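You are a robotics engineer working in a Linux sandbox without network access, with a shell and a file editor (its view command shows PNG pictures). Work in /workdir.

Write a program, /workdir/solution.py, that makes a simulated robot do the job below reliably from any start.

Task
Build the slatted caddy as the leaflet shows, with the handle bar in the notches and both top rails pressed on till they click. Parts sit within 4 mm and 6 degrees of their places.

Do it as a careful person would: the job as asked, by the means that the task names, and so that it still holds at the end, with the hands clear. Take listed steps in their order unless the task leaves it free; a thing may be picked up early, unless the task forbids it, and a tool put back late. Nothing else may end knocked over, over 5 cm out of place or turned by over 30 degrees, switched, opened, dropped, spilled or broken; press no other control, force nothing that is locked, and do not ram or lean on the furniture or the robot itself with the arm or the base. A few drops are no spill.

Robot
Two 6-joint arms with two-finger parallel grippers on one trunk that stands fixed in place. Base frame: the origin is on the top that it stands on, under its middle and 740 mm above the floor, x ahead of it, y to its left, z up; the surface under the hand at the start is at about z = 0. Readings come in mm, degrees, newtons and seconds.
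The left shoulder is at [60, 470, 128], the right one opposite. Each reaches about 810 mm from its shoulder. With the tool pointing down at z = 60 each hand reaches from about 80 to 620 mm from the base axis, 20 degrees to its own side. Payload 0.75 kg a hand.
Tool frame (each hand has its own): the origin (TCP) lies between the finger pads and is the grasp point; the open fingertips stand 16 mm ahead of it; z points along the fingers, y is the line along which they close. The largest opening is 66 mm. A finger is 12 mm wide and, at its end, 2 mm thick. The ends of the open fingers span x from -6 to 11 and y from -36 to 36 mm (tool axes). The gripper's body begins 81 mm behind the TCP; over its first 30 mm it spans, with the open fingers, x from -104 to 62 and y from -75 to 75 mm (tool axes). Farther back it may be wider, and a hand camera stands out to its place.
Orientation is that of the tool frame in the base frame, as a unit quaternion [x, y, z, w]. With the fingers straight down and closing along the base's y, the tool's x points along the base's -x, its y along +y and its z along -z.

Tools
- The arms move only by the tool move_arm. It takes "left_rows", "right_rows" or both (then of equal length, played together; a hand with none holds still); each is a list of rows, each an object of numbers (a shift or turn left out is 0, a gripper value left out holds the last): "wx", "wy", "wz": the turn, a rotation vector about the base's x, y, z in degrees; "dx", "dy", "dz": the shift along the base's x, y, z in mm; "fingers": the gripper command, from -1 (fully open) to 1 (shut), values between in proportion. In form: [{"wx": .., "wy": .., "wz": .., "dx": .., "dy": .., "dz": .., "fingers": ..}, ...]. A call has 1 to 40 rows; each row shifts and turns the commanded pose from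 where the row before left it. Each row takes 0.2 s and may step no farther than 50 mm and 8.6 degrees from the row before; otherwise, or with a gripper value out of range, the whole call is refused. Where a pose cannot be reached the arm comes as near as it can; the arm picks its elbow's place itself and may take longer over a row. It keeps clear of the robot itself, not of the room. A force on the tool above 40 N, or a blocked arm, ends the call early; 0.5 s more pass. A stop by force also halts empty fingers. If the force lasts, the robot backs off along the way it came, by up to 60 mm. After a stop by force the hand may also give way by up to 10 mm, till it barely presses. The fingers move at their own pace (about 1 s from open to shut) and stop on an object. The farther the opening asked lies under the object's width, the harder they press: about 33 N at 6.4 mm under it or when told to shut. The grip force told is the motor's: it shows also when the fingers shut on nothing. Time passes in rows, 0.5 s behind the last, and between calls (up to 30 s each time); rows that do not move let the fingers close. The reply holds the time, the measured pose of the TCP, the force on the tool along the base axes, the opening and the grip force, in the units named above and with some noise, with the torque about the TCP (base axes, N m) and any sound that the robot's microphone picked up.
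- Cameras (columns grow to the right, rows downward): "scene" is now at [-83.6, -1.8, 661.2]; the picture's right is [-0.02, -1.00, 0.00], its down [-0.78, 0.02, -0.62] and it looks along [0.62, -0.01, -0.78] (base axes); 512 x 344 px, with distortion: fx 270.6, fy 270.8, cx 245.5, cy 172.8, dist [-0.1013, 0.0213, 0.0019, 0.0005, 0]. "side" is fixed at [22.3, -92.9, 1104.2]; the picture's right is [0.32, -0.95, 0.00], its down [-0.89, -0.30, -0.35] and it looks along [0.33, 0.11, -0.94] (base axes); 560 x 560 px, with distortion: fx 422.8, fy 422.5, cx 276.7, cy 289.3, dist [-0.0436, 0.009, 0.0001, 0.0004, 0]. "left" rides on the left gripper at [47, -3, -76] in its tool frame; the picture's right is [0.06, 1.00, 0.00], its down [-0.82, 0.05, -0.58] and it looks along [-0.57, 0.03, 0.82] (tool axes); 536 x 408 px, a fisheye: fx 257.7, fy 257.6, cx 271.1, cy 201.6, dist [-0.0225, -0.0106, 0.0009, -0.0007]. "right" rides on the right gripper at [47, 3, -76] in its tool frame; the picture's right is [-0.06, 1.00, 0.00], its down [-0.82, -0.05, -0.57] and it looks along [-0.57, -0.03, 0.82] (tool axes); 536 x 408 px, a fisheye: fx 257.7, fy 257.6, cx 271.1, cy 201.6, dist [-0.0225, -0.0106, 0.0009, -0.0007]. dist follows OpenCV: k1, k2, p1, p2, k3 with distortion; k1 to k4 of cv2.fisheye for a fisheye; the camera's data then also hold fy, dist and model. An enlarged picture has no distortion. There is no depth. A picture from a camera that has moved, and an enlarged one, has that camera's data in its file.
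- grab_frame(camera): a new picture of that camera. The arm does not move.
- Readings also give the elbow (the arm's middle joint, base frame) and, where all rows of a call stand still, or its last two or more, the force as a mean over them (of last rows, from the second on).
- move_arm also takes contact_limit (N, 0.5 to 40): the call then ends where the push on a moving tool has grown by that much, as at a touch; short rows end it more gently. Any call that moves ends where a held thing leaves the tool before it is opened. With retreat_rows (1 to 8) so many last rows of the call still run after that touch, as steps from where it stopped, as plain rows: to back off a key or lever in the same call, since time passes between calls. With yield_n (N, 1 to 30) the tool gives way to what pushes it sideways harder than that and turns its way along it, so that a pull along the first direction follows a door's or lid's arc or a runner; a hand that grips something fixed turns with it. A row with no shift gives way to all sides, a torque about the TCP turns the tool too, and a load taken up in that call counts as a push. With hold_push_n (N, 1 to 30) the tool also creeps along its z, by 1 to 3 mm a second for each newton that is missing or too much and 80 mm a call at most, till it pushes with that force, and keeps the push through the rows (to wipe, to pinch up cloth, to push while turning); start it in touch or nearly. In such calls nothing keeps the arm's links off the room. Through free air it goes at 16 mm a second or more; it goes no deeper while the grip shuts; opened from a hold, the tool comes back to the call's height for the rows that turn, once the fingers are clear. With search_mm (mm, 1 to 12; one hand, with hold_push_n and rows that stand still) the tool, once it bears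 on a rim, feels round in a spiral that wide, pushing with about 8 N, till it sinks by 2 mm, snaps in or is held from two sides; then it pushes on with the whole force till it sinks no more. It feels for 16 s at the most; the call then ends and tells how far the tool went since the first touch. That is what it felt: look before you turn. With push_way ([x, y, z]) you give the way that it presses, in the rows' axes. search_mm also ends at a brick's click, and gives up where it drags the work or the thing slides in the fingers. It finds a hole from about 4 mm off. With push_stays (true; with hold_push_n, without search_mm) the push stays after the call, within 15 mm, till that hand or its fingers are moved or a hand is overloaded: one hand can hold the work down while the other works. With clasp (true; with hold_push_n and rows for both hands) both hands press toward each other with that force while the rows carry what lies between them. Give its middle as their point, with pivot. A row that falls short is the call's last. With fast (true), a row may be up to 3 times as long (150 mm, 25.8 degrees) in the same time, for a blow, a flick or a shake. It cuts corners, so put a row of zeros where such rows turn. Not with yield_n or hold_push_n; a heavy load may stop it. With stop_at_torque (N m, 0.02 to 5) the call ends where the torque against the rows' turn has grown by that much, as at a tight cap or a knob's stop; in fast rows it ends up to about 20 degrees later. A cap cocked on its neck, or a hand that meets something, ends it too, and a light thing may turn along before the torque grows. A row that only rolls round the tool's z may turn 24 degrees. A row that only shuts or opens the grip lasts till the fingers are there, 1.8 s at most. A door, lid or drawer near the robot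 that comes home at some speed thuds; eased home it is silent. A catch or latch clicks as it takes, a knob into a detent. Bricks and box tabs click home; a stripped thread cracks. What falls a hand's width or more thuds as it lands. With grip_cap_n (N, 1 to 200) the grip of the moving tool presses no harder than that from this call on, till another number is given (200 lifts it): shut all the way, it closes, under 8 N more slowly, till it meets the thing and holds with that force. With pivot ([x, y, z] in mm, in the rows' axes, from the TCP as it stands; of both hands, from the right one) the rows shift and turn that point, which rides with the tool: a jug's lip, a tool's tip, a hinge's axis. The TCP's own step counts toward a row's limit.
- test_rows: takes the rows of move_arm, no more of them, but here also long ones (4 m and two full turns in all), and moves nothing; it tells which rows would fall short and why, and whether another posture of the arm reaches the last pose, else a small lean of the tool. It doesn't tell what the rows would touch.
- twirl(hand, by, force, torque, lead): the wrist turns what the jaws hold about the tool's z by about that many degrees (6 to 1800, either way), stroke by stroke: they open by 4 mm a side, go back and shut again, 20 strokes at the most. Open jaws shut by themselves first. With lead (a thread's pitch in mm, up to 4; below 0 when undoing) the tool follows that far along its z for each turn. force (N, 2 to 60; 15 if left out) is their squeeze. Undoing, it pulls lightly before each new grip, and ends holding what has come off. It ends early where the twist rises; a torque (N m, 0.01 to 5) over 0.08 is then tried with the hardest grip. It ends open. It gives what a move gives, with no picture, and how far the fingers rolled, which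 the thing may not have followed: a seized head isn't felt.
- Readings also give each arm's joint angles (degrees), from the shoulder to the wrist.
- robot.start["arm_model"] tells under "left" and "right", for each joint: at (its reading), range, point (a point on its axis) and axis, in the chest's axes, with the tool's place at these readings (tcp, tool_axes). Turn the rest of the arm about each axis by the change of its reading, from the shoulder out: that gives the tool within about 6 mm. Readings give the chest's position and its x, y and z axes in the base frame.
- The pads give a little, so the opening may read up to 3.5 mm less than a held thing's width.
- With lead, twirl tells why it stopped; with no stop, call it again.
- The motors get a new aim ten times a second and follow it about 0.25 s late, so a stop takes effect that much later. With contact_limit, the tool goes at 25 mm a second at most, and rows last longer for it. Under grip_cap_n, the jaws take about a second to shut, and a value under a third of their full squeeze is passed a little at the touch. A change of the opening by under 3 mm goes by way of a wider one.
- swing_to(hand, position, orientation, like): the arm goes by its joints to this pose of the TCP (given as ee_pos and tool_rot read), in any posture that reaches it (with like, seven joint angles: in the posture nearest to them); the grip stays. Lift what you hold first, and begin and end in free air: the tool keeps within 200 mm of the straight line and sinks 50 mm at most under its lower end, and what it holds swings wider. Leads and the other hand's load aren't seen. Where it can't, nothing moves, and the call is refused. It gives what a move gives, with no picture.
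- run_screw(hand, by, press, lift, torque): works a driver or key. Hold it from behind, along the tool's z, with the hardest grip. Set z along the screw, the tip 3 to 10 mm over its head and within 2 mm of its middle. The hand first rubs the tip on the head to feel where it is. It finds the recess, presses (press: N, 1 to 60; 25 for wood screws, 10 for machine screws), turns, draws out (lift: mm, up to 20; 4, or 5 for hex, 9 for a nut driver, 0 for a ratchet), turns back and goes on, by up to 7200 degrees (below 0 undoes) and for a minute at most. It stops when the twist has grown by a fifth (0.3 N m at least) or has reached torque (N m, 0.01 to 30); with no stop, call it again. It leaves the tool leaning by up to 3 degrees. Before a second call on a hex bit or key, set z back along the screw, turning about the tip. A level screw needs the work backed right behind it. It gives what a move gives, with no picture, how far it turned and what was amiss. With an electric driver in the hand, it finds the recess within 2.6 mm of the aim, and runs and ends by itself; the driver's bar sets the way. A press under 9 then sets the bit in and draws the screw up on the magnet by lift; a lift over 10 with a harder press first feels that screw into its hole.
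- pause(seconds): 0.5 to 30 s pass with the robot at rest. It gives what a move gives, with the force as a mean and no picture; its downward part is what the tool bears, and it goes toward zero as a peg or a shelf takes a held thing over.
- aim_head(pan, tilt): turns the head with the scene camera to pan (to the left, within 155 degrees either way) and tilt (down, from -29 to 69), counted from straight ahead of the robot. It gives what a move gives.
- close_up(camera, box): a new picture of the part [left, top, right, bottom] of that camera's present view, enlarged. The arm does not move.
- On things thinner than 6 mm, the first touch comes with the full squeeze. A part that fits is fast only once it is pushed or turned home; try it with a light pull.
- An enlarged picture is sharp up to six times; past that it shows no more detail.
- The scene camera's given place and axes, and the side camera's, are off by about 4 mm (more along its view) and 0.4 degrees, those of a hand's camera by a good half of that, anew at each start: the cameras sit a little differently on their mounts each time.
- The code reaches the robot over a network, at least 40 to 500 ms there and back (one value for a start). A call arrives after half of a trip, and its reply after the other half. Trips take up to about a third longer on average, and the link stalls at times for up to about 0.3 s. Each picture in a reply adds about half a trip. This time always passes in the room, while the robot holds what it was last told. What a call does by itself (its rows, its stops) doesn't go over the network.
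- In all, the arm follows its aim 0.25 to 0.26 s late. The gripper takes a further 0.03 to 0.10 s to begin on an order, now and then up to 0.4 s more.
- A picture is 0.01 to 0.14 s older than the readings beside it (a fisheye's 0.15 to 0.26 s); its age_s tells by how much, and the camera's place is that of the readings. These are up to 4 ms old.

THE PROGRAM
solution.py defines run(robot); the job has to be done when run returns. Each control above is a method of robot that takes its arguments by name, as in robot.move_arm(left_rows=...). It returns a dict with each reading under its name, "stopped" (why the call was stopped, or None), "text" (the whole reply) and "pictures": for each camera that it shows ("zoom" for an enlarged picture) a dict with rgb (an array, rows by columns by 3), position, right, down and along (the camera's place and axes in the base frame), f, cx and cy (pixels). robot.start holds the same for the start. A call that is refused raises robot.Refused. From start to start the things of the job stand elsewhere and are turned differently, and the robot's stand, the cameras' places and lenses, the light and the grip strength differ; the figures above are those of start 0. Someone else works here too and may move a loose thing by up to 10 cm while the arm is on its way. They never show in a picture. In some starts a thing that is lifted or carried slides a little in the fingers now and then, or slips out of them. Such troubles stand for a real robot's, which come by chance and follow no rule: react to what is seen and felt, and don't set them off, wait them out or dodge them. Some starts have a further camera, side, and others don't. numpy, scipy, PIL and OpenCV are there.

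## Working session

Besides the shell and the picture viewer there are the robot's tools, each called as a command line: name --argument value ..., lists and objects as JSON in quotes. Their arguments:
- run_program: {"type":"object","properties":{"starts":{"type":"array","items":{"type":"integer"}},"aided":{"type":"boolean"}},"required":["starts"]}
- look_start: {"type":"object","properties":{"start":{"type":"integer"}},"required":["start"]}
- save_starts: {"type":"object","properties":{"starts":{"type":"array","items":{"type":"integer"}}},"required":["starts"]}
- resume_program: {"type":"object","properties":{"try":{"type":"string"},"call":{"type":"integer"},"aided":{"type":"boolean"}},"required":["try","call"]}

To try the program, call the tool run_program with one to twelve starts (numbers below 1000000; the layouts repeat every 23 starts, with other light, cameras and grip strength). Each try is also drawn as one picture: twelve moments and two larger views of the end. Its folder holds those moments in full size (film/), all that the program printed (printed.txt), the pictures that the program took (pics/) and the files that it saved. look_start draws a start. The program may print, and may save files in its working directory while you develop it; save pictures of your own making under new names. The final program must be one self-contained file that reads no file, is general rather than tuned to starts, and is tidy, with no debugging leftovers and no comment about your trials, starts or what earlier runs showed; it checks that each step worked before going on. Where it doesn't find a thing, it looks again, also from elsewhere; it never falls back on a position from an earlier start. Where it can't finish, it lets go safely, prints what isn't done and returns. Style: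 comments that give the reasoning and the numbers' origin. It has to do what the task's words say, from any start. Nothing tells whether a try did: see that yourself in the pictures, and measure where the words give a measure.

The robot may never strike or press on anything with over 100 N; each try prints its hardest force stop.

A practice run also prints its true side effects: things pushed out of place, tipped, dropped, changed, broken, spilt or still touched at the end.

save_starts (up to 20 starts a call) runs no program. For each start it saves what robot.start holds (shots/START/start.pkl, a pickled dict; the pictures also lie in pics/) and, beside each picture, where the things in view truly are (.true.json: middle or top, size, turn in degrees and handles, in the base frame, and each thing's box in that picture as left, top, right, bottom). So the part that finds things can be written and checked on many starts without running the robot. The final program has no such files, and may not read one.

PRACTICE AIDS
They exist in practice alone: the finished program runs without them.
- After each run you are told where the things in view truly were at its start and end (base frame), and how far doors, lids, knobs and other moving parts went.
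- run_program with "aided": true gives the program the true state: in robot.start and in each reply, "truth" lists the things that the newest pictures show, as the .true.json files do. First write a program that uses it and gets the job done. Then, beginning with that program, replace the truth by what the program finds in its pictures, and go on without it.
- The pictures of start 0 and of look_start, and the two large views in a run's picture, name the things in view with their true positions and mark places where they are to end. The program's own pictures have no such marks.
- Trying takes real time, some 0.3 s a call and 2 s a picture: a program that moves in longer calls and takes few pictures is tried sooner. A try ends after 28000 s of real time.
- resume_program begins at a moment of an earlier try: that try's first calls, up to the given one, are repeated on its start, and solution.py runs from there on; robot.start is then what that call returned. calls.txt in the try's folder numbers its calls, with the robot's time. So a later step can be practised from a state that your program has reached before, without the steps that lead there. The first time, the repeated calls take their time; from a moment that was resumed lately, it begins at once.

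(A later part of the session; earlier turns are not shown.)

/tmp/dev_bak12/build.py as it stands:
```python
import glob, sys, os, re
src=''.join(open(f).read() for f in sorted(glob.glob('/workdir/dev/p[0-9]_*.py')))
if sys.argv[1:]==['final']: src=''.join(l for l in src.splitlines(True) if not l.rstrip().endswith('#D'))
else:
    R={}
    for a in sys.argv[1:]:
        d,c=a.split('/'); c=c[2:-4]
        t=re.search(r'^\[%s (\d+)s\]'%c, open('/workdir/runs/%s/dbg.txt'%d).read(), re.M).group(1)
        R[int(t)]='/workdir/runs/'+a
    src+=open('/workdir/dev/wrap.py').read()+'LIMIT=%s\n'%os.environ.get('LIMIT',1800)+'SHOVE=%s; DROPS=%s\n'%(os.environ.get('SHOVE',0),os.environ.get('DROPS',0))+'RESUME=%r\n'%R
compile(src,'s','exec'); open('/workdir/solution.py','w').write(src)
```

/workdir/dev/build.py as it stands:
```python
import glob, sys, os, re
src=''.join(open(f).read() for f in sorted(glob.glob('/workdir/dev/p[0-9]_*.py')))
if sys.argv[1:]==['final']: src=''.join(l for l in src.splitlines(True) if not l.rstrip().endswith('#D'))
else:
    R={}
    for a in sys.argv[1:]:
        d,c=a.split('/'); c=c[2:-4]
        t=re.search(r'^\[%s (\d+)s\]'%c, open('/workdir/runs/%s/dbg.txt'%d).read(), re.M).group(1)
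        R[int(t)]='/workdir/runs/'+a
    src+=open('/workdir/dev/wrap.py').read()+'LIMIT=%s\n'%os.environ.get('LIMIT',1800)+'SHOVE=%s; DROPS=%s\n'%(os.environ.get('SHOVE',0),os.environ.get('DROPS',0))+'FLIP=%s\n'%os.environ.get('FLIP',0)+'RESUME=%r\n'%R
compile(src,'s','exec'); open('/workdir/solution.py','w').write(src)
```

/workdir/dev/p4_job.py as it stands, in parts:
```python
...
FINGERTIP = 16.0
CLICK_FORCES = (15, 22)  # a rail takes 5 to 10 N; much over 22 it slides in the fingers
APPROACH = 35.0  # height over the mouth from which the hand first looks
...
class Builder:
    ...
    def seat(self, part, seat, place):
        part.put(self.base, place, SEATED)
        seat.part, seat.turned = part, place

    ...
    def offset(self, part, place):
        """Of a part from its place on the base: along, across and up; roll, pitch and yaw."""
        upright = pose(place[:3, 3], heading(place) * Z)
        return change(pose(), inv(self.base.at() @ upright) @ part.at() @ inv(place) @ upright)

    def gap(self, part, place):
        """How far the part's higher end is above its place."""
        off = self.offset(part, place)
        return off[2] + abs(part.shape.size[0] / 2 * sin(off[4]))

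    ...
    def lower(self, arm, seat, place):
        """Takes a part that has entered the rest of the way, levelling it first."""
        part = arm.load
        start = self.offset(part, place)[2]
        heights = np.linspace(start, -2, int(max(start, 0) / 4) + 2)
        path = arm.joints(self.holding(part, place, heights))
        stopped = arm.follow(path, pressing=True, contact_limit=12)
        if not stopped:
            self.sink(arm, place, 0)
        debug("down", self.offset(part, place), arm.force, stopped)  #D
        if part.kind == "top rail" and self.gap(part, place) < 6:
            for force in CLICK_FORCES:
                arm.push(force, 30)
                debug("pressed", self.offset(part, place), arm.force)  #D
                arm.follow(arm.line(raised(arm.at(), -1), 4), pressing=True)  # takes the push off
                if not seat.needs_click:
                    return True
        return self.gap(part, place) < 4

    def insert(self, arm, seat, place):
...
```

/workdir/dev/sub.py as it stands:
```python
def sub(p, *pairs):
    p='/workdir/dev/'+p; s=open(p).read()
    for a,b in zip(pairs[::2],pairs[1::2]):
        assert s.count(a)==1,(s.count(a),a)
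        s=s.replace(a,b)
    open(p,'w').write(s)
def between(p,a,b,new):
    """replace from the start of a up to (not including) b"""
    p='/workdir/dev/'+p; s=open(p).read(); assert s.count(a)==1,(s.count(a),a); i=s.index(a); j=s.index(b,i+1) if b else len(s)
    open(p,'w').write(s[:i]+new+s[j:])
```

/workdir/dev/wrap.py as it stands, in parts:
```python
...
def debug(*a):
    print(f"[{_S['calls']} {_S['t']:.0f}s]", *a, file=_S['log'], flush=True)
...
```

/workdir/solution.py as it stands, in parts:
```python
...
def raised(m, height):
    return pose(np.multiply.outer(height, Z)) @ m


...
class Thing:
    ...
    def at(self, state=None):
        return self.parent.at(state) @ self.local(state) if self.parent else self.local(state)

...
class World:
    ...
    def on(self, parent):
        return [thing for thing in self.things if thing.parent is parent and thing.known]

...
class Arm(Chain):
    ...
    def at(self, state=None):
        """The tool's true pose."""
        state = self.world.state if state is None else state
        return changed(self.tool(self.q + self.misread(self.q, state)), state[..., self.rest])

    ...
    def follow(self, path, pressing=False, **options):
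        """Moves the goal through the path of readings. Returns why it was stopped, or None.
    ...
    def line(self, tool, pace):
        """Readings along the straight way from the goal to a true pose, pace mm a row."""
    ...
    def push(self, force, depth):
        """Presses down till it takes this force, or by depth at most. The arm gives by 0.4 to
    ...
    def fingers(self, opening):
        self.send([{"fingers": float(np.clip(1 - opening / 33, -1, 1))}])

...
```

```bash
cd /workdir; ls runs | tail -12; for s in 310 293 309; do d=$(ls -d runs/047_*$s* | head -1); echo == $d; awk '/FLIPPED/{f=1} f' $d/dbg.txt | grep -v '   fit' | grep -E 'FLIPPED|PLAN|down|pressed|TROUBLE|PASS|SEATED|heard|entered' | cut -c1-170 | head -46; done
```

```text
043_start311
044_start311
045_start311
046_start311
047_start288
047_start289
047_start293
047_start298
047_start299
047_start306
047_start309
047_start310
== runs/047_start310
[340 802s] FLIPPED belief
[358 802s] PLAN pick top rail right [-27.1  -0.  -11.9] [0.6 0.  0.8] [-0.6  0.1 -0.8]
[368 839s] PASS top rail right [  0.6  -0.    0.8 -27.1   0.1 -12.3] [ 0.4  0.  -0.9  0.   0.  13.4] [370.    1.4 236.5]
[384 882s] PLAN put top rail left [103.    0.  113.5] [ 55.   26.4  75.   18.9  59.3 -50.1]
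[395 910s] entered? [-0.3  0.   2.6  0.2  0.3 -0.3] [-0.8  0.   0.6 -0.1  0.  -0.4]
[396 914s] down [ 0.4  0.2 -0.1 -0.   0.2 -0.5] [-0.6  1.1  4.3] None
[400 922s] pressed [ 1.3  0.9 -0.3  0.5 -1.2  0.2] [-2.2  5.9 15.7]
[409 938s] pressed [ 5.1  2.9 -1.5  1.7 -4.1  0.3] [-4.6  9.6 23.6]
[425 968s] entered? [ 0.3  0.4  4.7  0.5 -0.2 -0. ] [-0.3 -0.1 -1.2  0.8  4.7  0.1]
[426 972s] down [ 0.1  0.4  0.9  0.1 -0.  -0. ] [-0.   0.2  1.2] None
[431 982s] pressed [ 1.8  1.2 -0.6  0.8 -1.4 -0.2] [-3.1  8.3 16.5]
[439 997s] pressed [ 5.6  3.5 -1.1  1.7 -4.  -0.2] [-4.5 10.4 22.3]
[454 1025s] entered? [-0.7 -0.2  4.9  0.6  0.4  0.1] [ 0.1 -0.1 -2.5  1.1 10.2  0. ]
[456 1032s] down [ 0.6  0.7  0.1  0.6 -0.6 -0.5] [-1.7  3.4  5.8] None
[461 1041s] pressed [ 3.1  2.  -0.2  1.  -2.2 -0.4] [-3.3  8.6 17. ]
[470 1058s] pressed [ 7.8  4.9 -0.9  2.2 -5.3 -0.5] [-4.6  8.4 18.2]
[487 1091s] entered? [ 0.3 -0.2  3.5  0.7  0.  -0.1] [ 0.3 -0.2 -3.9  1.8 16.1  0.2]
[489 1097s] down [ 0.8  0.1  0.1  0.4 -0.5 -0.5] [-1.1  2.   3. ] None
[495 1108s] pressed [ 3.8  2.3 -0.5  1.2 -2.5 -0.3] [-3.   8.8 17.5]
[503 1124s] pressed [ 7.2  4.  -0.4  2.3 -5.1 -0.7] [-5.7 12.9 19.7]
[518 1152s] entered? [ 2.4  5.6 12.   1.5 -0.5  0.6] [ 0.9 -0.1 -5.3  1.8 21.8  0.2]
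[519 1156s] TROUBLE the top rail does not go in
[524 1170s] SEATED top rail [-0.2  0.4 -0.5  0.7  0.1  0.3] 0.9930877829320254
[524 1170s] TROUBLE the top rail can't be put in as it is held
[525 1170s] SEATED top rail [-0.2  0.3 -0.6  0.8  0.1  0.3] 0.993875807013056
[525 1170s] TROUBLE the top rail can't be put in as it is held
[532 1198s] SEATED top rail [-0.2  0.3 -0.7  0.9  0.   0.3] 0.990395228881764
[535 1198s] PLAN pick top rail left [38.   0.  12.8] [-0.2 -0.  -1. ] [ 0.2 -0.1 -1. ]
[544 1220s] PLAN put top rail left [103.    0.  113.5] [ 55.4  34.6  58.6   8.9  76.4 -48.5]
[555 1245s] entered? [ 0.1  0.3  1.1 -0.2 -0.3 -0.4] [ 0.2  0.1  0.1 -0.1 -0.1 -0.1]
[556 1249s] down [-0.2 -0.  -0.   0.  -0.  -0.3] [-0.4  0.6  7.1] None
[560 1256s] pressed [-0.6 -0.7  0.2 -0.5  0.7  0.1] [-1.7  4.2 15.2]
[568 1271s] pressed [-1.4 -1.5  0.7 -1.5  2.5  0.3] [-5.5 10.  23.8]
[583 1299s] entered? [-0.3 -0.4  2.8 -0.1 -0.1 -0.1] [ 0.9 -0.1  0.8  0.5  2.8 -0. ]
[584 1304s] down [-0.2 -0.3  0.8  0.  -0.   0. ] [-1.4  1.6  1.9] None
[588 1311s] pressed [-0.8 -0.6  0.2 -0.5  1.  -0.1] [-1.7  4.5 15.4]
[596 1326s] pressed [-1.6 -2.   1.  -1.5  2.8  0.2] [-5.2 10.4 23.7]
[614 1360s] entered? [-0.3 -0.6  3.2 -0.7  0.1  0.2] [ 1.8 -0.1  2.4  0.8  6.6 -0. ]
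[615 1365s] down [ 0.1  0.1  0.3  0.   0.  -0.2] [-0.1  0.8  0.9] None
[619 1372s] pressed [-0.7 -0.7  0.4 -0.4  1.  -0.2] [-2.   5.3 15.9]
[627 1387s] pressed [-2.  -1.9  0.9 -1.4  2.7  0.1] [-5.6 10.9 23.4]
[639 1410s] entered? [ 0.7  0.6  3.  -0.4 -0.2 -0.2] [ 3.  -0.1  4.6  0.8 10.9 -0.1]
[640 1415s] down [-0.3 -0.2 -0.4 -0.3 -0.1 -0.3] [0.  0.4 1.6] None
[644 1422s] pressed [-0.7 -0.4  0.2 -0.9  1.  -0.2] [-1.3  4.9 15.4]
[653 1439s] pressed [-1.8 -1.6  0.9 -2.1  3.1 -0.1] [-5.7 11.1 22.4]
[658 1446s] TROUBLE the top rail has slipped in the fingers
== runs/047_start293
[315 610s] FLIPPED belief
[315 610s] PASS top rail right [  0.   -0.    1.   -0.1   0.1 -12.9] [-1.  0.  0. 72.  0.  0.] [370.  -21.  220.1]
[333 649s] PASS top rail left [-1.  -0.  -0.  73.2 -0.1 -0.2] [ 0.  -0.  -1.   0.   0.  11.5] [369.7 -22.  220.2]
[349 688s] PLAN put top rail right [-103.     0.   113.5] [53.9 19.1 82.9  1.2 79.8  7.3]
[358 708s] entered? [-0.3 -0.4  4.6  0.3  0.3  0.2] [-0.1  0.  -0.6  0.2 -0.1  0.2]
[359 712s] down [-0.3 -0.8  1.1 -0.   0.3  0.2] [ 0.2 -0.3  3. ] None
[361 715s] pressed [-0.6 -0.8  0.7 -0.1  1.   0.2] [-2.7 -2.8 16.1]
[367 724s] pressed [-1.7 -0.8 -0.5 -0.1  2.8  0.3] [-3.9 -6.9 22.5]
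[372 730s] SEATED top rail [-0.4 -0.2  0.8 -0.1 -0.1  0.2] 0.9895207676780355
[372 730s] TROUBLE the top rail has not clicked
[380 744s] PLAN pick top rail right [ 0.   0.  11.5] [ 0. -0. -1.] [-0. -0. -1.]
[388 761s] down [-0.5  0.1  0.8 -0.1  0.5  0.3] [0.8 1.1 9.1] None
[391 765s] pressed [-0.6 -0.   0.7 -0.1  1.2  0.3] [-1.6 -2.8 16.3]
[396 773s] pressed [-1.1 -0.3  0.3 -0.   2.7  0.6] [-4.  -6.  22.4]
[399 778s] PLAN put top rail right [-103.     0.   113.5] [54.1 17.3 85.9  0.8 76.   7.4]
[412 798s] entered? [-0.3  0.2  4.4 -0.2  0.3  0. ] [-0.1  0.  -0.   0.1  2.9  0.1]
[413 801s] down [ 0.4  0.   0.3 -0.2  0.4  0.1] [0.4 0.3 5.4] None
[415 804s] pressed [ 0.2 -0.1  0.2 -0.2  1.1  0.1] [-2.2 -3.2 15.1]
[420 811s] pressed [-0.4 -0.3  0.4 -0.4  2.8  0.3] [-3.8 -6.3 22.3]
[432 830s] entered? [-0.7  1.4  2.4 -0.6 -0.4 -0.1] [ 0.3  0.  -0.2  0.3  5.8  0.1]
[433 835s] down [-0.4  1.7 -1.5  0.3  0.1  0.2] [1.7 1.1 2.7] None
[436 839s] pressed [-1.   1.4 -1.6  0.2  1.   0.4] [-1.1 -3.5 15.2]
[442 848s] pressed [-2.2  1.2 -2.9  0.   2.8  0.6] [-5.4 -7.3 22.7]
[447 854s] SEATED top rail [-0.2  0.3  0.2 -0.1 -0.1  0.3] 0.9885893808972731
[447 854s] TROUBLE the top rail has not clicked
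[455 868s] PLAN pick top rail right [ 0.   0.  11.5] [ 0. -0. -1.] [-0. -0. -1.]
[463 885s] down [-0.1 -0.5  0.5 -0.   0.1  0.6] [1.  0.6 8.5] None
[466 889s] pressed [-0.4 -0.7  0.4 -0.1  0.7  0.6] [-2.1 -3.2 16.6]
[471 897s] pressed [-0.5 -0.8  0.3 -0.2  2.3  0.6] [-3.1 -5.7 22.2]
[474 902s] PASS top rail right [ -0.    0.    1.   -0.3  -0.  -11.8] [-1.  0.  0. 72.  0.  0.] [370.  -20.5 220. ]
[493 944s] PASS top rail left [-1.   0.  -0.  72.  -0.   1.9] [ 0.  -0.  -1.   0.   0.  11.5] [370.  -20.7 219.8]
[510 984s] PLAN put top rail right [-103.     0.   113.5] [53.9 19.4 82.4  1.2 80.3  6.9]
[524 1011s] entered? [-0.3 -0.1  3.5  0.   0.1  0.1] [ 0.9 -0.  -0.4  0.3 -0.   0.3]
[525 1015s] TEXT move_arm ['heard: snap']
[525 1015s] down [ 0.  -0.4  0.9 -0.2  0.1  0.1] [-0.4  0.7  7.1] None
[528 1019s] pressed [-0.2 -0.5  1.  -0.2  0.7  0.1] [-2.3 -2.3 15. ]
[533 1024s] SEATED top rail [-0.   0.1  0.7 -0.3 -0.   0.2] 1.0
[534 1024s] PLAN pick top rail right [-38.    0.   13.4] [ 0.4  0.  -0.9] [ 0.   0.4 -0.9]
[545 1043s] PLAN put top rail right [103.    0.  113.5] [ 85.8  13.2  94.7 -17.   55.9  47.7]
[558 1066s] entered? [-0.7  0.4  5.2 -0.  -0.3  0.1] [ 0.9  0.1  2.1 -0.1  2.3 -0. ]
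[560 1070s] TEXT move_arm ['heard: snap']
[560 1070s] down [-0.2  0.2  1.3  0.1 -0.5  0.2] [-0.7 -5.5  9.9] None
[563 1075s] pressed [ 0.6  1.   1.6  0.3 -1.2  0.2] [-1.6 -9.1 15.4]
[568 1080s] SEATED top rail [ 0.1 -0.1  0.6  0.  -0.1  0.1] 1.0
[575 1096s] SEATED top rail [-0.2  0.   0.7  0.2 -0.1  0.2] 0.9948861553437699
[575 1096s] SEATED top rail [ 0.1 -0.1  0.5 -0.1 -0.1  0.1] 0.9955295724459503
== runs/047_start309
[343 769s] FLIPPED belief
[344 769s] PLAN pick top rail right [ 0.   0.  11.5] [ 0. -0. -1.] [ 0. -0. -1.]
[355 798s] PLAN put top rail right [-103.     0.   113.5] [ 64.8   2.4 107.2  -4.6  71.7  47.8]
[368 826s] entered? [-0.7 -0.2  5.  -0.4  0.2  0.1] [-0.1 -0.  -0.1  0.1  0.3  0.1]
[369 830s] down [-0.5 -0.3  1.3 -0.3  0.2  0.2] [-0.5  0.1  4.2] None
[370 832s] TEXT move_arm ['heard: snap']
[371 834s] pressed [-0.7 -0.1  0.4 -0.6  0.3  0.1] [-3.7 -4.9 18.1]
[376 840s] SEATED top rail [-0.4 -0.1  0.2 -0.  -0.1  0.1] 0.9936334211736203
[406 840s] PLAN pick top rail right [ 27.1   0.  -11.9] [-0.6 -0.   0.8] [-0.6 -0.  -0.8]
[419 884s] PASS top rail right [ -0.6  -0.    0.8  28.3  -0.  -12.9] [-0.4 -0.  -0.9  0.   0.  13.4] [370.    1.8 185.9]
[438 932s] PLAN put top rail left [103.    0.  113.5] [ 87.4  20.2  85.1 -22.8  80.9 112.3]
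[448 956s] entered? [-0.1  0.5  0.3 -0.3  0.2 -0.3] [ 1.6 -0.   3.4 -0.1  0.4 -0.4]
[449 960s] down [-0.2  0.6  0.2  0.2  0.1 -0.4] [-0.7  0.5  5.5] None
[452 966s] pressed [-0.4  0.8 -0.2  0.9  0.4 -0.6] [-2.3  2.5 16. ]
[461 982s] pressed [-1.3  1.5 -7.9  2.3  1.3 -1.3] [-2.9  7.2 22.1]
[466 988s] SEATED top rail [-0.4  0.7  0.   0.1  0.3 -0.4] 1.0
[466 988s] TROUBLE the top rail has not clicked
[473 1006s] SEATED top rail [-0.4  0.2  0.2  0.3 -0.1  0.1] 0.992174406387301
[475 1006s] PLAN pick top rail left [ 0.   0.  11.5] [ 0. -0. -1.] [ 0. -0. -1.]
[484 1029s] down [-0.2  0.2  0.6  0.1  0.1 -0.1] [ 0.2 -0.5  8. ] None
[487 1034s] pressed [-0.2  0.4  0.2  0.6  0.  -0.3] [-0.2  3.5 15.3]
[495 1048s] pressed [-0.6  0.9 -6.   1.9  0.  -0.6] [-1.6  8.8 23.1]
[498 1054s] PASS top rail left [ 0.  -0.   1.   1.7  0.2 -7.1] [-1.  0.  0. 72.  0.  0.] [370.1  23.6 171.5]
[514 1094s] PASS top rail right [-1.   0.  -0.  73.4  0.1  0.1] [ 0.  -0.  -1.   0.   0.  11.5] [369.9  21.9 170. ]
[532 1139s] PLAN put top rail left [103.    0.  113.5] [76.8 17.6 85.9  1.2 76.2 96.2]
[548 1170s] entered? [-0.5  0.1  3.6  0.4  0.1 -0.1] [ 1.3 -0.   0.3  0.  -1.  -0.4]
[549 1174s] down [-0.   0.5  1.5  0.2  0.  -0.1] [-0.5  1.9  4.3] None
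[550 1176s] TEXT move_arm ['heard: snap']
[551 1178s] pressed [ 0.1 -0.   0.5  0.4 -0.1 -0.1] [-1.2  5.3 16.1]
[556 1184s] SEATED top rail [-0.1  0.1  0.6 -0.  -0.1 -0.2] 1.0
[563 1202s] SEATED top rail [-0.4  0.3  0.2  0.4 -0.1  0.1] 0.9927637343162407
[563 1202s] SEATED top rail [-0.1  0.   0.6  0.  -0.1 -0.1] 1.0000000000000002
```

```bash
cd /workdir/dev; cp -r /workdir/dev /tmp/dev_bak13; python - <<'E'
from sub import sub
sub('p4_job.py',
'''        if part.kind == "top rail" and self.gap(part, place) < 6:
            for force in CLICK_FORCES:
                arm.push(force, 30)
                debug("pressed", self.offset(part, place), arm.force)  #D
                arm.follow(arm.line(raised(arm.at(), -1), 4), pressing=True)  # takes the push off
                if not seat.needs_click:
                    return True
        return self.gap(part, place) < 4
''',
'''        # This is judged before a rail is pressed, which may swivel it in the fingers. Its
        # catches hold it 2 mm up.
        is_rail = part.kind == "top rail"
        down = self.gap(part, place) < 4 + 2 * is_rail
        for force in CLICK_FORCES if down and is_rail else ():
            arm.push(force, 30)
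            debug("pressed", self.offset(part, place), arm.force)  #D
            arm.follow(arm.line(raised(arm.at(), -1), 4), pressing=True)  # takes the push off
            if not seat.needs_click:
                break
        return down
''',
'''        """Takes a part that has entered the rest of the way, levelling it first."""''',
'''        """Takes a part that has entered the rest of the way, levelling it first, and presses a
        rail on. Returns whether the part got down."""''',
'''CLICK_FORCES = (15, 22)  # a rail takes 5 to 10 N; much over 22 it slides in the fingers''',
'''CLICK_FORCES = (15, 20)  # a rail takes 5 to 10 N; over 20 it begins to slide in the fingers''')
E
cd /workdir; FLIP=1 LIMIT=2400 python dev/build.py; tail -3 solution.py
```

```text
SHOVE=0; DROPS=0
FLIP=1
RESUME={}
```

run_program --starts '[310,293,309,311,290,295,301,304]' --aided true

```text
start 310: the program ran to its end; ended at 1173 s after 515 calls; force stops 0; side effects: none; picture: runs/048_start310/film.png
truly, at the start (base frame, mm): caddy base middle [358.0, -3.0, 59.0], turned 0.0 degrees; long side slat middle [109.0, 215.0, 31.0], turned -99.0 degrees; plain end slat middle [373.0, -156.0, 31.0], turned -91.0 degrees; long side slat middle [161.0, 207.0, 31.0], turned -99.0 degrees; plain end slat middle [321.0, -156.0, 31.0], turned -91.0 degrees; long side slat middle [212.0, 199.0, 31.0], turned -99.0 degrees; notched end slat middle [269.0, -155.0, 31.0], turned -91.0 degrees; long side slat middle [263.0, 191.0, 31.0], turned -99.0 degrees; notched end slat middle [217.0, -155.0, 31.0], turned -91.0 degrees; handle bar middle [360.0, 323.0, 9.0], turned 81.0 degrees; top rail middle [379.0, -297.0, 8.0], turned -97.0 degrees; top rail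 middle [371.0, -388.0, 8.0], turned -102.0 degrees; slat holder middle [295.0, -156.0, 10.0], turned -91.0 degrees; slat holder middle [186.0, 203.0, 10.0], turned -99.0 degrees; leaflet middle [624.0, 113.0, 133.0], turned -90.0 degrees
truly, at the end (base frame, mm): caddy base middle [237.0, 4.0, 59.0], turned -9.0 degrees; long side slat middle [248.0, 64.0, 39.0], turned -9.0 degrees; plain end slat middle [336.0, -12.0, 39.0], turned 81.0 degrees; long side slat middle [228.0, -58.0, 39.0], turned 171.0 degrees; plain end slat middle [138.0, 21.0, 39.0], turned -99.0 degrees; long side slat middle [246.0, 65.0, 84.0], turned -10.0 degrees; notched end slat middle [336.0, -14.0, 84.0], turned -99.0 degrees; long side slat middle [228.0, -58.0, 84.0], turned -9.0 degrees; notched end slat middle [138.0, 20.0, 84.0], turned -100.0 degrees; handle bar middle [238.0, 3.0, 97.0], turned 170.0 degrees; top rail middle [339.0, -13.0, 114.0], turned -9.0 degrees; top rail middle [135.0, 20.0, 114.0], turned -9.0 degrees
Setback: the top rail has not clicked.
The caddy is built.
rails [(114.0, 0), (114.0, 0)] [False, False]
real 847s cpu 88s

start 293: the program ran to its end; ended at 890 s after 465 calls; force stops 0; side effects: none; picture: runs/048_start293/film.png
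truly, at the start (base frame, mm): caddy base middle [237.0, -36.0, 59.0], turned -42.0 degrees; long side slat middle [145.0, 210.0, 31.0], turned -75.0 degrees; plain end slat middle [376.0, -263.0, 31.0], turned -90.0 degrees; long side slat middle [195.0, 223.0, 31.0], turned -75.0 degrees; plain end slat middle [324.0, -263.0, 31.0], turned -90.0 degrees; long side slat middle [245.0, 237.0, 31.0], turned -75.0 degrees; notched end slat middle [272.0, -263.0, 31.0], turned -90.0 degrees; long side slat middle [296.0, 250.0, 31.0], turned -75.0 degrees; notched end slat middle [220.0, -262.0, 31.0], turned -90.0 degrees; handle bar middle [485.0, 267.0, 9.0], turned 16.0 degrees; top rail middle [422.0, -75.0, 8.0], turned -1.0 degrees; top rail middle [370.0, -401.0, 8.0], turned 101.0 degrees; slat holder middle [220.0, 230.0, 10.0], turned -75.0 degrees; slat holder middle [298.0, -263.0, 10.0], turned -90.0 degrees; leaflet middle [606.0, -36.0, 133.0], turned -85.0 degrees
truly, at the end (base frame, mm): caddy base middle [237.0, -37.0, 59.0], turned -41.0 degrees; long side slat middle [279.0, 8.0, 39.0], turned -42.0 degrees; plain end slat middle [163.0, 29.0, 39.0], turned 49.0 degrees; long side slat middle [197.0, -85.0, 39.0], turned 139.0 degrees; plain end slat middle [313.0, -103.0, 39.0], turned -131.0 degrees; long side slat middle [279.0, 8.0, 84.0], turned 139.0 degrees; notched end slat middle [312.0, -104.0, 84.0], turned -131.0 degrees; long side slat middle [197.0, -85.0, 84.0], turned 139.0 degrees; notched end slat middle [162.0, 29.0, 84.0], turned 49.0 degrees; handle bar middle [238.0, -39.0, 97.0], turned 139.0 degrees; top rail middle [315.0, -105.0, 114.0], turned -41.0 degrees; top rail middle [160.0, 30.0, 114.0], turned -41.0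 degrees; slat holder middle [297.0, -263.0, 10.0], turned -91.0 degrees; slat holder middle [221.0, 230.0, 10.0], turned -76.0 degrees
Setback: the top rail has not clicked.
The caddy is built.
rails [(114.0, 0), (114.0, 0)] [False, False]
real 748s cpu 90s

start 309: the program ran to its end; ended at 1416 s after 659 calls; force stops 0; side effects: none; picture: runs/048_start309/film.png
truly, at the start (base frame, mm): caddy base middle [187.0, -56.0, 59.0], turned 106.0 degrees; long side slat middle [123.0, 305.0, 31.0], turned -124.0 degrees; plain end slat middle [278.0, -270.0, 31.0], turned -90.0 degrees; long side slat middle [166.0, 276.0, 31.0], turned -124.0 degrees; plain end slat middle [226.0, -270.0, 31.0], turned -90.0 degrees; long side slat middle [209.0, 247.0, 31.0], turned -124.0 degrees; notched end slat middle [174.0, -270.0, 31.0], turned -90.0 degrees; long side slat middle [252.0, 218.0, 31.0], turned -124.0 degrees; notched end slat middle [122.0, -270.0, 31.0], turned -90.0 degrees; handle bar middle [352.0, 205.0, 9.0], turned -89.0 degrees; top rail middle [276.0, -365.0, 8.0], turned -88.0 degrees; top rail middle [355.0, -504.0, 8.0], turned -163.0 degrees; leaflet middle [519.0, -85.0, 133.0], turned -90.0 degrees; slat holder middle [187.0, 261.0, 10.0], turned -124.0 degrees; slat holder middle [200.0, -270.0, 10.0], turned -90.0 degrees
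truly, at the end (base frame, mm): caddy base middle [188.0, -58.0, 59.0], turned 106.0 degrees; long side slat middle [248.0, -42.0, 39.0], turned 106.0 degrees; plain end slat middle [160.0, 38.0, 39.0], turned -164.0 degrees; long side slat middle [128.0, -76.0, 39.0], turned 106.0 degrees; plain end slat middle [214.0, -155.0, 39.0], turned -164.0 degrees; long side slat middle [248.0, -42.0, 84.0], turned 106.0 degrees; notched end slat middle [214.0, -155.0, 83.0], turned -164.0 degrees; long side slat middle [128.0, -76.0, 84.0], turned 106.0 degrees; notched end slat middle [161.0, 39.0, 84.0], turned 16.0 degrees; handle bar middle [188.0, -59.0, 97.0], turned -75.0 degrees; top rail middle [159.0, 41.0, 114.0], turned 106.0 degrees; top rail middle [216.0, -157.0, 114.0], turned -74.0 degrees; slat holder middle [199.0, -270.0, 10.0], turned -90.0 degrees; slat holder middle [187.0, 261.0, 10.0], turned -124.0 degrees
Setback: the right arm was held up (stopped in row 16 (right hand): the held thing left the tool; the commanded pose is now the measured one).
Setback: the right arm was held up (stopped in row 12 (right hand): the held thing left the tool; the commanded pose is now the measured one).
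Setback: the right arm was held up (stopped in row 12 (right hand): the held thing left the tool; the commanded pose is now the measured one).
Setback: the top rail has not clicked.
Setback: the top rail has not clicked.
The caddy is built.
rails [(114.0, 0), (114.0, 0)] [False, False]
real 954s cpu 117s

start 311: the program ran to its end; ended at 935 s after 517 calls; force stops 0; side effects: none; picture: runs/048_start311/film.png
truly, at the start (base frame, mm): caddy base middle [295.0, -19.0, 59.0], turned 78.0 degrees; long side slat middle [219.0, 226.0, 31.0], turned -83.0 degrees; plain end slat middle [368.0, -276.0, 31.0], turned -90.0 degrees; long side slat middle [270.0, 232.0, 31.0], turned -83.0 degrees; plain end slat middle [316.0, -276.0, 31.0], turned -90.0 degrees; long side slat middle [322.0, 238.0, 31.0], turned -83.0 degrees; notched end slat middle [264.0, -276.0, 31.0], turned -90.0 degrees; long side slat middle [374.0, 244.0, 31.0], turned -83.0 degrees; notched end slat middle [212.0, -275.0, 31.0], turned -90.0 degrees; handle bar middle [529.0, 323.0, 9.0], turned -165.0 degrees; top rail middle [251.0, -402.0, 8.0], turned -84.0 degrees; top rail middle [232.0, -540.0, 8.0], turned -121.0 degrees; slat holder middle [296.0, 235.0, 10.0], turned -83.0 degrees; leaflet middle [573.0, -28.0, 133.0], turned -88.0 degrees; slat holder middle [290.0, -276.0, 10.0], turned -90.0 degrees
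truly, at the end (base frame, mm): caddy base middle [199.0, -47.0, 59.0], turned 115.0 degrees; long side slat middle [255.0, -22.0, 39.0], turned 115.0 degrees; plain end slat middle [157.0, 44.0, 39.0], turned 26.0 degrees; long side slat middle [143.0, -74.0, 39.0], turned -65.0 degrees; plain end slat middle [242.0, -138.0, 39.0], turned -155.0 degrees; long side slat middle [254.0, -21.0, 84.0], turned 115.0 degrees; notched end slat middle [241.0, -138.0, 84.0], turned -155.0 degrees; long side slat middle [142.0, -75.0, 84.0], turned 115.0 degrees; notched end slat middle [157.0, 44.0, 84.0], turned 25.0 degrees; handle bar middle [200.0, -49.0, 97.0], turned 115.0 degrees; top rail middle [242.0, -141.0, 114.0], turned 115.0 degrees; top rail middle [155.0, 46.0, 114.0], turned -65.0 degrees; slat holder middle [290.0, -276.0, 10.0], turned -90.0 degrees; slat holder middle [296.0, 235.0, 10.0], turned -83.0 degrees
Setback: the top rail has not clicked.
The caddy is built.
rails [(114.0, 0), (114.0, 0)] [False, False]
real 758s cpu 102s

start 290: the program ran to its end; ended at 1098 s after 521 calls; force stops 0; side effects: none; picture: runs/048_start290/film.png
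truly, at the start (base frame, mm): caddy base middle [235.0, -89.0, 59.0], turned 123.0 degrees; long side slat middle [151.0, 179.0, 31.0], turned -88.0 degrees; plain end slat middle [353.0, -320.0, 31.0], turned -91.0 degrees; long side slat middle [203.0, 180.0, 31.0], turned -88.0 degrees; plain end slat middle [301.0, -319.0, 31.0], turned -91.0 degrees; long side slat middle [255.0, 182.0, 31.0], turned -88.0 degrees; notched end slat middle [249.0, -318.0, 31.0], turned -91.0 degrees; long side slat middle [307.0, 183.0, 31.0], turned -88.0 degrees; notched end slat middle [197.0, -317.0, 31.0], turned -91.0 degrees; handle bar middle [370.0, 189.0, 9.0], turned 94.0 degrees; top rail middle [307.0, -428.0, 8.0], turned -83.0 degrees; top rail middle [333.0, -539.0, 8.0], turned 125.0 degrees; slat holder middle [229.0, 181.0, 10.0], turned -88.0 degrees; slat holder middle [275.0, -319.0, 10.0], turned -91.0 degrees; leaflet middle [585.0, -139.0, 133.0], turned -91.0 degrees
truly, at the end (base frame, mm): caddy base middle [209.0, -63.0, 59.0], turned 117.0 degrees; long side slat middle [265.0, -35.0, 39.0], turned -63.0 degrees; plain end slat middle [164.0, 27.0, 39.0], turned 28.0 degrees; long side slat middle [154.0, -92.0, 39.0], turned -63.0 degrees; plain end slat middle [255.0, -151.0, 39.0], turned -152.0 degrees; long side slat middle [264.0, -35.0, 84.0], turned -63.0 degrees; notched end slat middle [163.0, 27.0, 84.0], turned 27.0 degrees; long side slat middle [154.0, -92.0, 84.0], turned -63.0 degrees; notched end slat middle [254.0, -152.0, 84.0], turned -153.0 degrees; handle bar middle [208.0, -63.0, 97.0], turned 117.0 degrees; top rail middle [162.0, 29.0, 114.0], turned 117.0 degrees; top rail middle [256.0, -154.0, 114.0], turned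 -62.0 degrees; slat holder middle [275.0, -319.0, 10.0], turned -91.0 degrees
Setback: the top rail has not clicked.
The caddy is built.
rails [(114.0, 0), (114.0, 0)] [False, False]
real 846s cpu 98s

start 295: the program ran to its end; ended at 1006 s after 455 calls; force stops 0; side effects: none; picture: runs/048_start295/film.png
truly, at the start (base frame, mm): caddy base middle [263.0, -34.0, 59.0], turned -99.0 degrees; long side slat middle [162.0, 252.0, 31.0], turned -95.0 degrees; plain end slat middle [314.0, -279.0, 31.0], turned -100.0 degrees; long side slat middle [214.0, 247.0, 31.0], turned -95.0 degrees; plain end slat middle [262.0, -270.0, 31.0], turned -100.0 degrees; long side slat middle [265.0, 242.0, 31.0], turned -95.0 degrees; notched end slat middle [211.0, -261.0, 31.0], turned -100.0 degrees; long side slat middle [317.0, 237.0, 31.0], turned -95.0 degrees; notched end slat middle [160.0, -251.0, 31.0], turned -100.0 degrees; handle bar middle [456.0, 225.0, 9.0], turned -122.0 degrees; top rail middle [327.0, -400.0, 8.0], turned -75.0 degrees; top rail middle [256.0, -505.0, 8.0], turned 100.0 degrees; slat holder middle [239.0, 245.0, 10.0], turned -95.0 degrees; leaflet middle [567.0, -121.0, 133.0], turned -93.0 degrees; slat holder middle [237.0, -265.0, 10.0], turned -100.0 degrees
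truly, at the end (base frame, mm): caddy base middle [204.0, -45.0, 59.0], turned -62.0 degrees; long side slat middle [259.0, -17.0, 39.0], turned 118.0 degrees; plain end slat middle [159.0, 44.0, 39.0], turned -152.0 degrees; long side slat middle [150.0, -74.0, 39.0], turned 117.0 degrees; plain end slat middle [252.0, -134.0, 39.0], turned -152.0 degrees; long side slat middle [260.0, -17.0, 84.0], turned -63.0 degrees; notched end slat middle [157.0, 44.0, 84.0], turned 28.0 degrees; long side slat middle [149.0, -73.0, 84.0], turned -63.0 degrees; notched end slat middle [250.0, -134.0, 84.0], turned -152.0 degrees; handle bar middle [204.0, -46.0, 97.0], turned -63.0 degrees; top rail middle [252.0, -136.0, 114.0], turned 118.0 degrees; top rail middle [157.0, 46.0, 114.0], turned -62.0 degrees; slat holder middle [236.0, -265.0, 10.0], turned -100.0 degrees; slat holder middle [239.0, 245.0, 10.0], turned -95.0 degrees
Setback: the right arm was held up (stopped in row 10 (right hand): the held thing left the tool; the commanded pose is now the measured one).
Setback: the right arm was held up (stopped in row 25 (right hand): the held thing left the tool; the commanded pose is now the measured one).
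The caddy is built.
rails [(114.0, 0), (114.0, 0)] [False, False]
real 730s cpu 93s

start 301: the program ran to its end; ended at 1135 s after 526 calls; force stops 0; side effects: none; picture: runs/048_start301/film.png
truly, at the start (base frame, mm): caddy base middle [308.0, -45.0, 59.0], turned 29.0 degrees; long side slat middle [103.0, 195.0, 31.0], turned -89.0 degrees; plain end slat middle [379.0, -269.0, 31.0], turned -96.0 degrees; long side slat middle [155.0, 196.0, 31.0], turned -89.0 degrees; plain end slat middle [327.0, -263.0, 31.0], turned -96.0 degrees; long side slat middle [207.0, 198.0, 31.0], turned -89.0 degrees; notched end slat middle [276.0, -258.0, 31.0], turned -96.0 degrees; long side slat middle [259.0, 199.0, 31.0], turned -89.0 degrees; notched end slat middle [224.0, -253.0, 31.0], turned -96.0 degrees; handle bar middle [421.0, 343.0, 9.0], turned -73.0 degrees; top rail middle [400.0, -369.0, 8.0], turned 97.0 degrees; top rail middle [242.0, -466.0, 8.0], turned -91.0 degrees; slat holder middle [181.0, 197.0, 10.0], turned -89.0 degrees; slat holder middle [302.0, -261.0, 10.0], turned -96.0 degrees; leaflet middle [602.0, -90.0, 133.0], turned -89.0 degrees
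truly, at the end (base frame, mm): caddy base middle [214.0, -49.0, 59.0], turned 119.0 degrees; long side slat middle [269.0, -20.0, 39.0], turned -61.0 degrees; plain end slat middle [167.0, 40.0, 39.0], turned 29.0 degrees; long side slat middle [160.0, -80.0, 39.0], turned 119.0 degrees; plain end slat middle [262.0, -137.0, 39.0], turned -151.0 degrees; long side slat middle [269.0, -21.0, 84.0], turned -61.0 degrees; notched end slat middle [167.0, 40.0, 84.0], turned -151.0 degrees; long side slat middle [159.0, -78.0, 84.0], turned -61.0 degrees; notched end slat middle [262.0, -137.0, 84.0], turned -151.0 degrees; handle bar middle [215.0, -51.0, 97.0], turned -62.0 degrees; top rail middle [264.0, -139.0, 114.0], turned -61.0 degrees; top rail middle [165.0, 41.0, 114.0], turned 119.0 degrees; slat holder middle [301.0, -261.0, 10.0], turned -96.0 degrees
Setback: the top rail has not clicked.
The caddy is built.
rails [(114.0, 0), (114.0, 0)] [False, False]
real 806s cpu 92s

start 304: the program ran to its end; ended at 1055 s after 494 calls; force stops 0; side effects: none; picture: runs/048_start304/film.png
truly, at the start (base frame, mm): caddy base middle [224.0, -31.0, 59.0], turned 157.0 degrees; long side slat middle [111.0, 248.0, 31.0], turned -95.0 degrees; plain end slat middle [368.0, -334.0, 31.0], turned -103.0 degrees; long side slat middle [162.0, 243.0, 31.0], turned -95.0 degrees; plain end slat middle [317.0, -322.0, 31.0], turned -103.0 degrees; long side slat middle [214.0, 239.0, 31.0], turned -95.0 degrees; notched end slat middle [266.0, -311.0, 31.0], turned -103.0 degrees; long side slat middle [266.0, 235.0, 31.0], turned -95.0 degrees; notched end slat middle [216.0, -300.0, 31.0], turned -103.0 degrees; handle bar middle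 [394.0, 238.0, 9.0], turned -115.0 degrees; top rail middle [466.0, -312.0, 8.0], turned -156.0 degrees; top rail middle [336.0, -508.0, 8.0], turned -161.0 degrees; slat holder middle [188.0, 241.0, 10.0], turned -95.0 degrees; slat holder middle [292.0, -317.0, 10.0], turned -103.0 degrees; leaflet middle [615.0, 26.0, 133.0], turned -90.0 degrees
truly, at the end (base frame, mm): caddy base middle [223.0, 6.0, 59.0], turned 149.0 degrees; long side slat middle [257.0, 57.0, 39.0], turned -31.0 degrees; plain end slat middle [138.0, 59.0, 39.0], turned 59.0 degrees; long side slat middle [192.0, -48.0, 39.0], turned 149.0 degrees; plain end slat middle [309.0, -46.0, 39.0], turned -121.0 degrees; long side slat middle [256.0, 58.0, 84.0], turned -31.0 degrees; notched end slat middle [138.0, 58.0, 84.0], turned 58.0 degrees; long side slat middle [192.0, -48.0, 84.0], turned -31.0 degrees; notched end slat middle [310.0, -46.0, 84.0], turned 59.0 degrees; handle bar middle [224.0, 6.0, 97.0], turned -31.0 degrees; top rail middle [135.0, 59.0, 114.0], turned -31.0 degrees; top rail middle [311.0, -48.0, 114.0], turned -31.0 degrees; slat holder middle [292.0, -317.0, 10.0], turned -103.0 degrees; slat holder middle [188.0, 241.0, 10.0], turned -95.0 degrees
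Setback: the top rail has not clicked.
The caddy is built.
rails [(114.0, 0), (114.0, 0)] [False, False]
real 796s cpu 88s
```

```bash
cd /workdir; for s in 309 295; do d=runs/048_start$s; echo == $d; grep -v '   fit' $d/dbg.txt | awk '/PLAN pick top rail|FLIPPED/{f=1} f||/TROUBLE/' | grep -E 'FLIPPED|PLAN|pressed|TROUBLE|PASS|SEATED|heard|RECOVER|TRUTH|in hand|opening|SWUNG' | cut -c1-165 | head -70; done
```

```text
== runs/048_start309
[300 675s] FLIPPED belief
[300 675s] PLAN pick top rail right [ 0.   0.  11.5] [ 0. -0. -1.] [ 0. -0. -1.]
[310 702s] opening 39.2 [ 1.  -0.2  2.3]
[312 705s] in hand [-0.9 -0.  -1.7  0.1 -0.   0.3] 39.2
[312 705s] PLAN put top rail right [-103.     0.   113.5] [ 65.    2.5 107.8  -4.6  71.   48.1]
[313 710s] TROUBLE the right arm was held up (stopped in row 16 (right hand): the held thing left the tool; the commanded pose is now the measured one)
[323 723s] PLAN pick top rail right [ 0.   0.  11.5] [ 0. -0. -1.] [ 0. -0. -1.]
[333 747s] opening 39.2 [ 0.7 -0.1  2.1]
[334 751s] TROUBLE the right arm was held up (stopped in row 12 (right hand): the held thing left the tool; the commanded pose is now the measured one)
[344 765s] PLAN pick top rail right [ 0.   0.  11.5] [ 0. -0. -1.] [ 0.  0. -1.]
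[356 794s] opening 39.4 [-0.7  0.2  2.4]
[357 798s] TROUBLE the right arm was held up (stopped in row 12 (right hand): the held thing left the tool; the commanded pose is now the measured one)
[367 812s] PLAN pick top rail right [ 0.   0.  11.5] [ 0. -0. -1.] [ 0.  0. -1.]
[375 832s] opening 39.3 [0.5 0.5 3.1]
[377 836s] in hand [-0.6  0.   0.2  0.1  0.2  0.1] 39.3
[377 836s] PLAN put top rail right [-103.     0.   113.5] [ 65.1   2.3 107.8  -4.8  71.1  48.5]
[391 866s] pressed [-0.1 -0.4  0.8 -0.1  0.2  0.2] [-2.6 -4.  15.8]
[395 873s] pressed [-0.5 -0.4 -0.2 -0.5  0.7  0.5] [-2.3 -7.  20.4]
[400 880s] SEATED top rail [ 0.   0.1  0.   0.  -0.1  0.4] 0.9942618249393309
[400 880s] TROUBLE the top rail has not clicked
[408 896s] PLAN pick top rail right [ 0.   0.  11.5] [ 0. -0. -1.] [ 0. -0. -1.]
[418 919s] opening 39.2 [0.7 1.  2.2]
[421 924s] pressed [-0.   0.6  0.5 -0.2  0.2  0.4] [-2.4 -4.2 16.5]
[425 931s] pressed [-0.6  0.6  0.2 -0.6  0.8  0.5] [-2.9 -5.4 20.8]
[428 937s] in hand [   0.4    0.1   -1.5 -179.9   -0.7    1.9] 39.2
[428 937s] PASS top rail right [ -0.    0.    1.   -0.2  -0.1 -10. ] [-1.  0.  0. 72.  0.  0.] [370.  -21.5 170.8]
[439 968s] opening 39.5 [-1.6  2.3 -0.2]
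[444 980s] in hand [-0.5  0.3  1.1 -0.1 -0.1 -0.2] 39.5
[444 980s] PASS top rail left [-1.  -0.   0.  73.1 -0.1  0.4] [ 0.  -0.  -1.   0.   0.  11.5] [369.9 -21.6 170. ]
[456 1013s] opening 39.2 [-1.1 -1.7  0.1]
[461 1025s] in hand [ 0.3 -0.   0.8  0.   0.   0.5] 39.2
[461 1025s] PLAN put top rail right [-103.     0.   113.5] [ 64.8   2.6 107.3  -4.7  71.3  47.6]
[473 1054s] TEXT move_arm ['heard: snap']
[474 1056s] pressed [-0.1 -0.3  1.1 -0.1  0.3  0. ] [-3.9 -5.3 15.9]
[479 1062s] SEATED top rail [-0.3  0.   0.4  0.1 -0.1  0.2] 0.9907224553789549
[509 1062s] PLAN pick top rail right [ 27.1   0.  -11.9] [-0.6 -0.   0.8] [-0.6 -0.  -0.8]
[518 1101s] opening 39.3 [2.2 0.  3.1]
[520 1104s] in hand [ 0.4  0.1 -0.7 -0.  -0.4  0.1] 39.3
[521 1104s] PASS top rail right [ -0.6   0.    0.8  27.1   0.  -10.9] [-0.4  0.  -0.9  0.   0.  13.4] [370.    0.7 186.4]
[533 1137s] opening 39.2 [-1.2  2.6  0.2]
[538 1150s] in hand [ 0.4 -0.  -0.8 -0.1  0.6 -0. ] 39.2
[539 1150s] PLAN put top rail left [103.    0.  113.5] [66.5 18.4 88.1 24.3 77.2 80.4]
[553 1184s] pressed [-1.1 -0.9  0.2 -1.1  1.  -0.2] [-0.1  5.1 17.2]
[559 1195s] pressed [-1.4 -1.3 -0.8 -2.3  1.8  0. ] [ 0.5  7.5 21.1]
[564 1202s] SEATED top rail [-0.5 -0.1  0.8 -0.1 -0.  -0.4] 1.0
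[564 1202s] TROUBLE the top rail has not clicked
[571 1219s] SEATED top rail [-0.3  0.2  0.4  0.3 -0.1  0.1] 0.9929395511250121
[573 1219s] PLAN pick top rail left [ 0.   0.  11.5] [ 0. -0. -1.] [ 0. -0. -1.]
[582 1243s] opening 39.3 [ 0.1 -0.   2.2]
[585 1248s] pressed [-0.5  0.1  0.6 -0.6  0.1 -0.6] [-1.5  2.5 15.4]
[590 1257s] pressed [-0.2 -0.5 -0.  -1.8  0.4 -0.7] [-1.7  5.6 21.4]
[593 1263s] in hand [   0.1    0.     0.1 -179.6    1.1    2.6] 39.4
[593 1263s] PASS top rail left [ -0.    0.    1.    0.2  -0.1 -11.6] [-1.  0.  0. 72.  0.  0.] [370.   21.  170.1]
[606 1300s] opening 39.8 [-1.2 -1.6  0.1]
[611 1313s] in hand [ 1.5 -0.1  2.1  0.   0.3  0.1] 39.8
[612 1313s] PASS top rail right [-1.   0.  -0.  74.1  0.  -1.1] [ 0.  -0.  -1.   0.   0.  11.5] [370.   22.6 170.2]
[625 1347s] opening 39.1 [-0.9  1.6 -0. ]
[630 1359s] in hand [ 1.2 -0.   1.4  0.1  0.3  0.1] 39.1
[631 1359s] PLAN put top rail left [103.    0.  113.5] [76.9 17.6 85.7  0.1 76.3 96.9]
[644 1387s] TEXT move_arm ['heard: snap']
[646 1390s] pressed [ 0.4 -0.1  0.8  0.5 -0.2 -0. ] [-1.1  2.3 15.1]
[651 1397s] SEATED top rail [ 0.1  0.2  0.9 -0.  -0.1 -0.1] 1.0
[658 1414s] SEATED top rail [-0.3  0.2  0.3  0.5 -0.2  0.1] 0.9914157119702796
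[658 1414s] SEATED top rail [ 0.1  0.1  0.9  0.  -0.1 -0.1] 1.0
== runs/048_start295
[310 671s] PLAN pick top rail right [ 0.   0.  12.2] [-0.1  0.  -1. ] [-0.1 -0.  -1. ]
[320 698s] opening 39.3 [ 0.6 -0.6  0.8]
[321 701s] TROUBLE the right arm was held up (stopped in row 10 (right hand): the held thing left the tool; the commanded pose is now the measured one)
[332 714s] PLAN pick top rail right [ 0.   0.  12.2] [-0.1 -0.  -1. ] [-0.1 -0.  -1. ]
[339 736s] opening 39.3 [1.1 0.3 3. ]
[341 740s] in hand [ 1.7 -0.   5.  -0.1 19.5 -0.1] 39.3
[341 740s] FLIPPED belief
[341 740s] PASS top rail right [ -0.4  -0.    0.9   4.7   0.1 -16.8] [-1.  0.  0. 72.  0.  0.] [370.  -13.4 163.1]
[342 749s] TROUBLE the right arm was held up (stopped in row 25 (right hand): the held thing left the tool; the commanded pose is now the measured one)
[353 764s] PLAN pick top rail right [ 0.   0.  11.5] [ 0.  0. -1.] [-0. -0. -1.]
[364 789s] opening 39.1 [-2.3 -0.4  1. ]
[366 792s] in hand [-0.1 -0.1 -1.9  0.1  0.1  0. ] 39.1
[366 792s] PLAN put top rail right [-103.     0.   113.5] [  58.5    7.3  101.1    2.5   72.6 -149.6]
[378 824s] TEXT move_arm ['heard: snap']
[380 827s] pressed [-0.8 -0.   0.5 -0.6  0.7  0.4] [-2.9 -4.2 16.3]
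[385 833s] SEATED top rail [-0.3 -0.   0.6  0.2 -0.1  0.2] 0.994019498610367
[385 833s] PLAN pick top rail left [ 27.1  -0.  -11.9] [-0.6  0.   0.8] [ 0.2 -0.6 -0.8]
[397 876s] opening 39.1 [-1.7  2.1  1.5]
[399 880s] in hand [-0.2  0.3 -1.2 -0.4 -0.3 -0.6] 39.1
[400 880s] PASS top rail left [ -0.6  -0.    0.8  26.5   0.  -11. ] [-0.4 -0.  -0.9  0.   0.  13.4] [369.9  -0.6 186.7]
[404 893s] PASS top rail left [ -0.6  -0.    0.8  26.4  -0.  -11. ] [ -0.4   0.   -0.9 -38.    0.   13.4] [370.    2.  205.6]
[418 922s] opening 39.2 [-0.8 -1.4  0.7]
[423 935s] in hand [-2.4  0.2  0.1  0.   0.4 -0.2] 39.2
[423 935s] PLAN put top rail right [103.    0.  113.5] [  81.8   29.6   69.1  -18.2   69.2 -120.6]
[438 970s] TEXT move_arm ['heard: snap']
[441 975s] pressed [-1.2 -0.8 -1.4 -1.   1.5  0.6] [-3.7 -8.2 16.2]
[446 982s] SEATED top rail [-0.4  0.3  0.2  0.   0.1  0.3] 1.0
[454 1004s] SEATED top rail [-0.3  0.1  0.6  0.4 -0.2  0.2] 0.9793748084067512
[454 1004s] SEATED top rail [-0.4  0.2  0.2  0.2  0.   0.4] 0.9818787952920808
```

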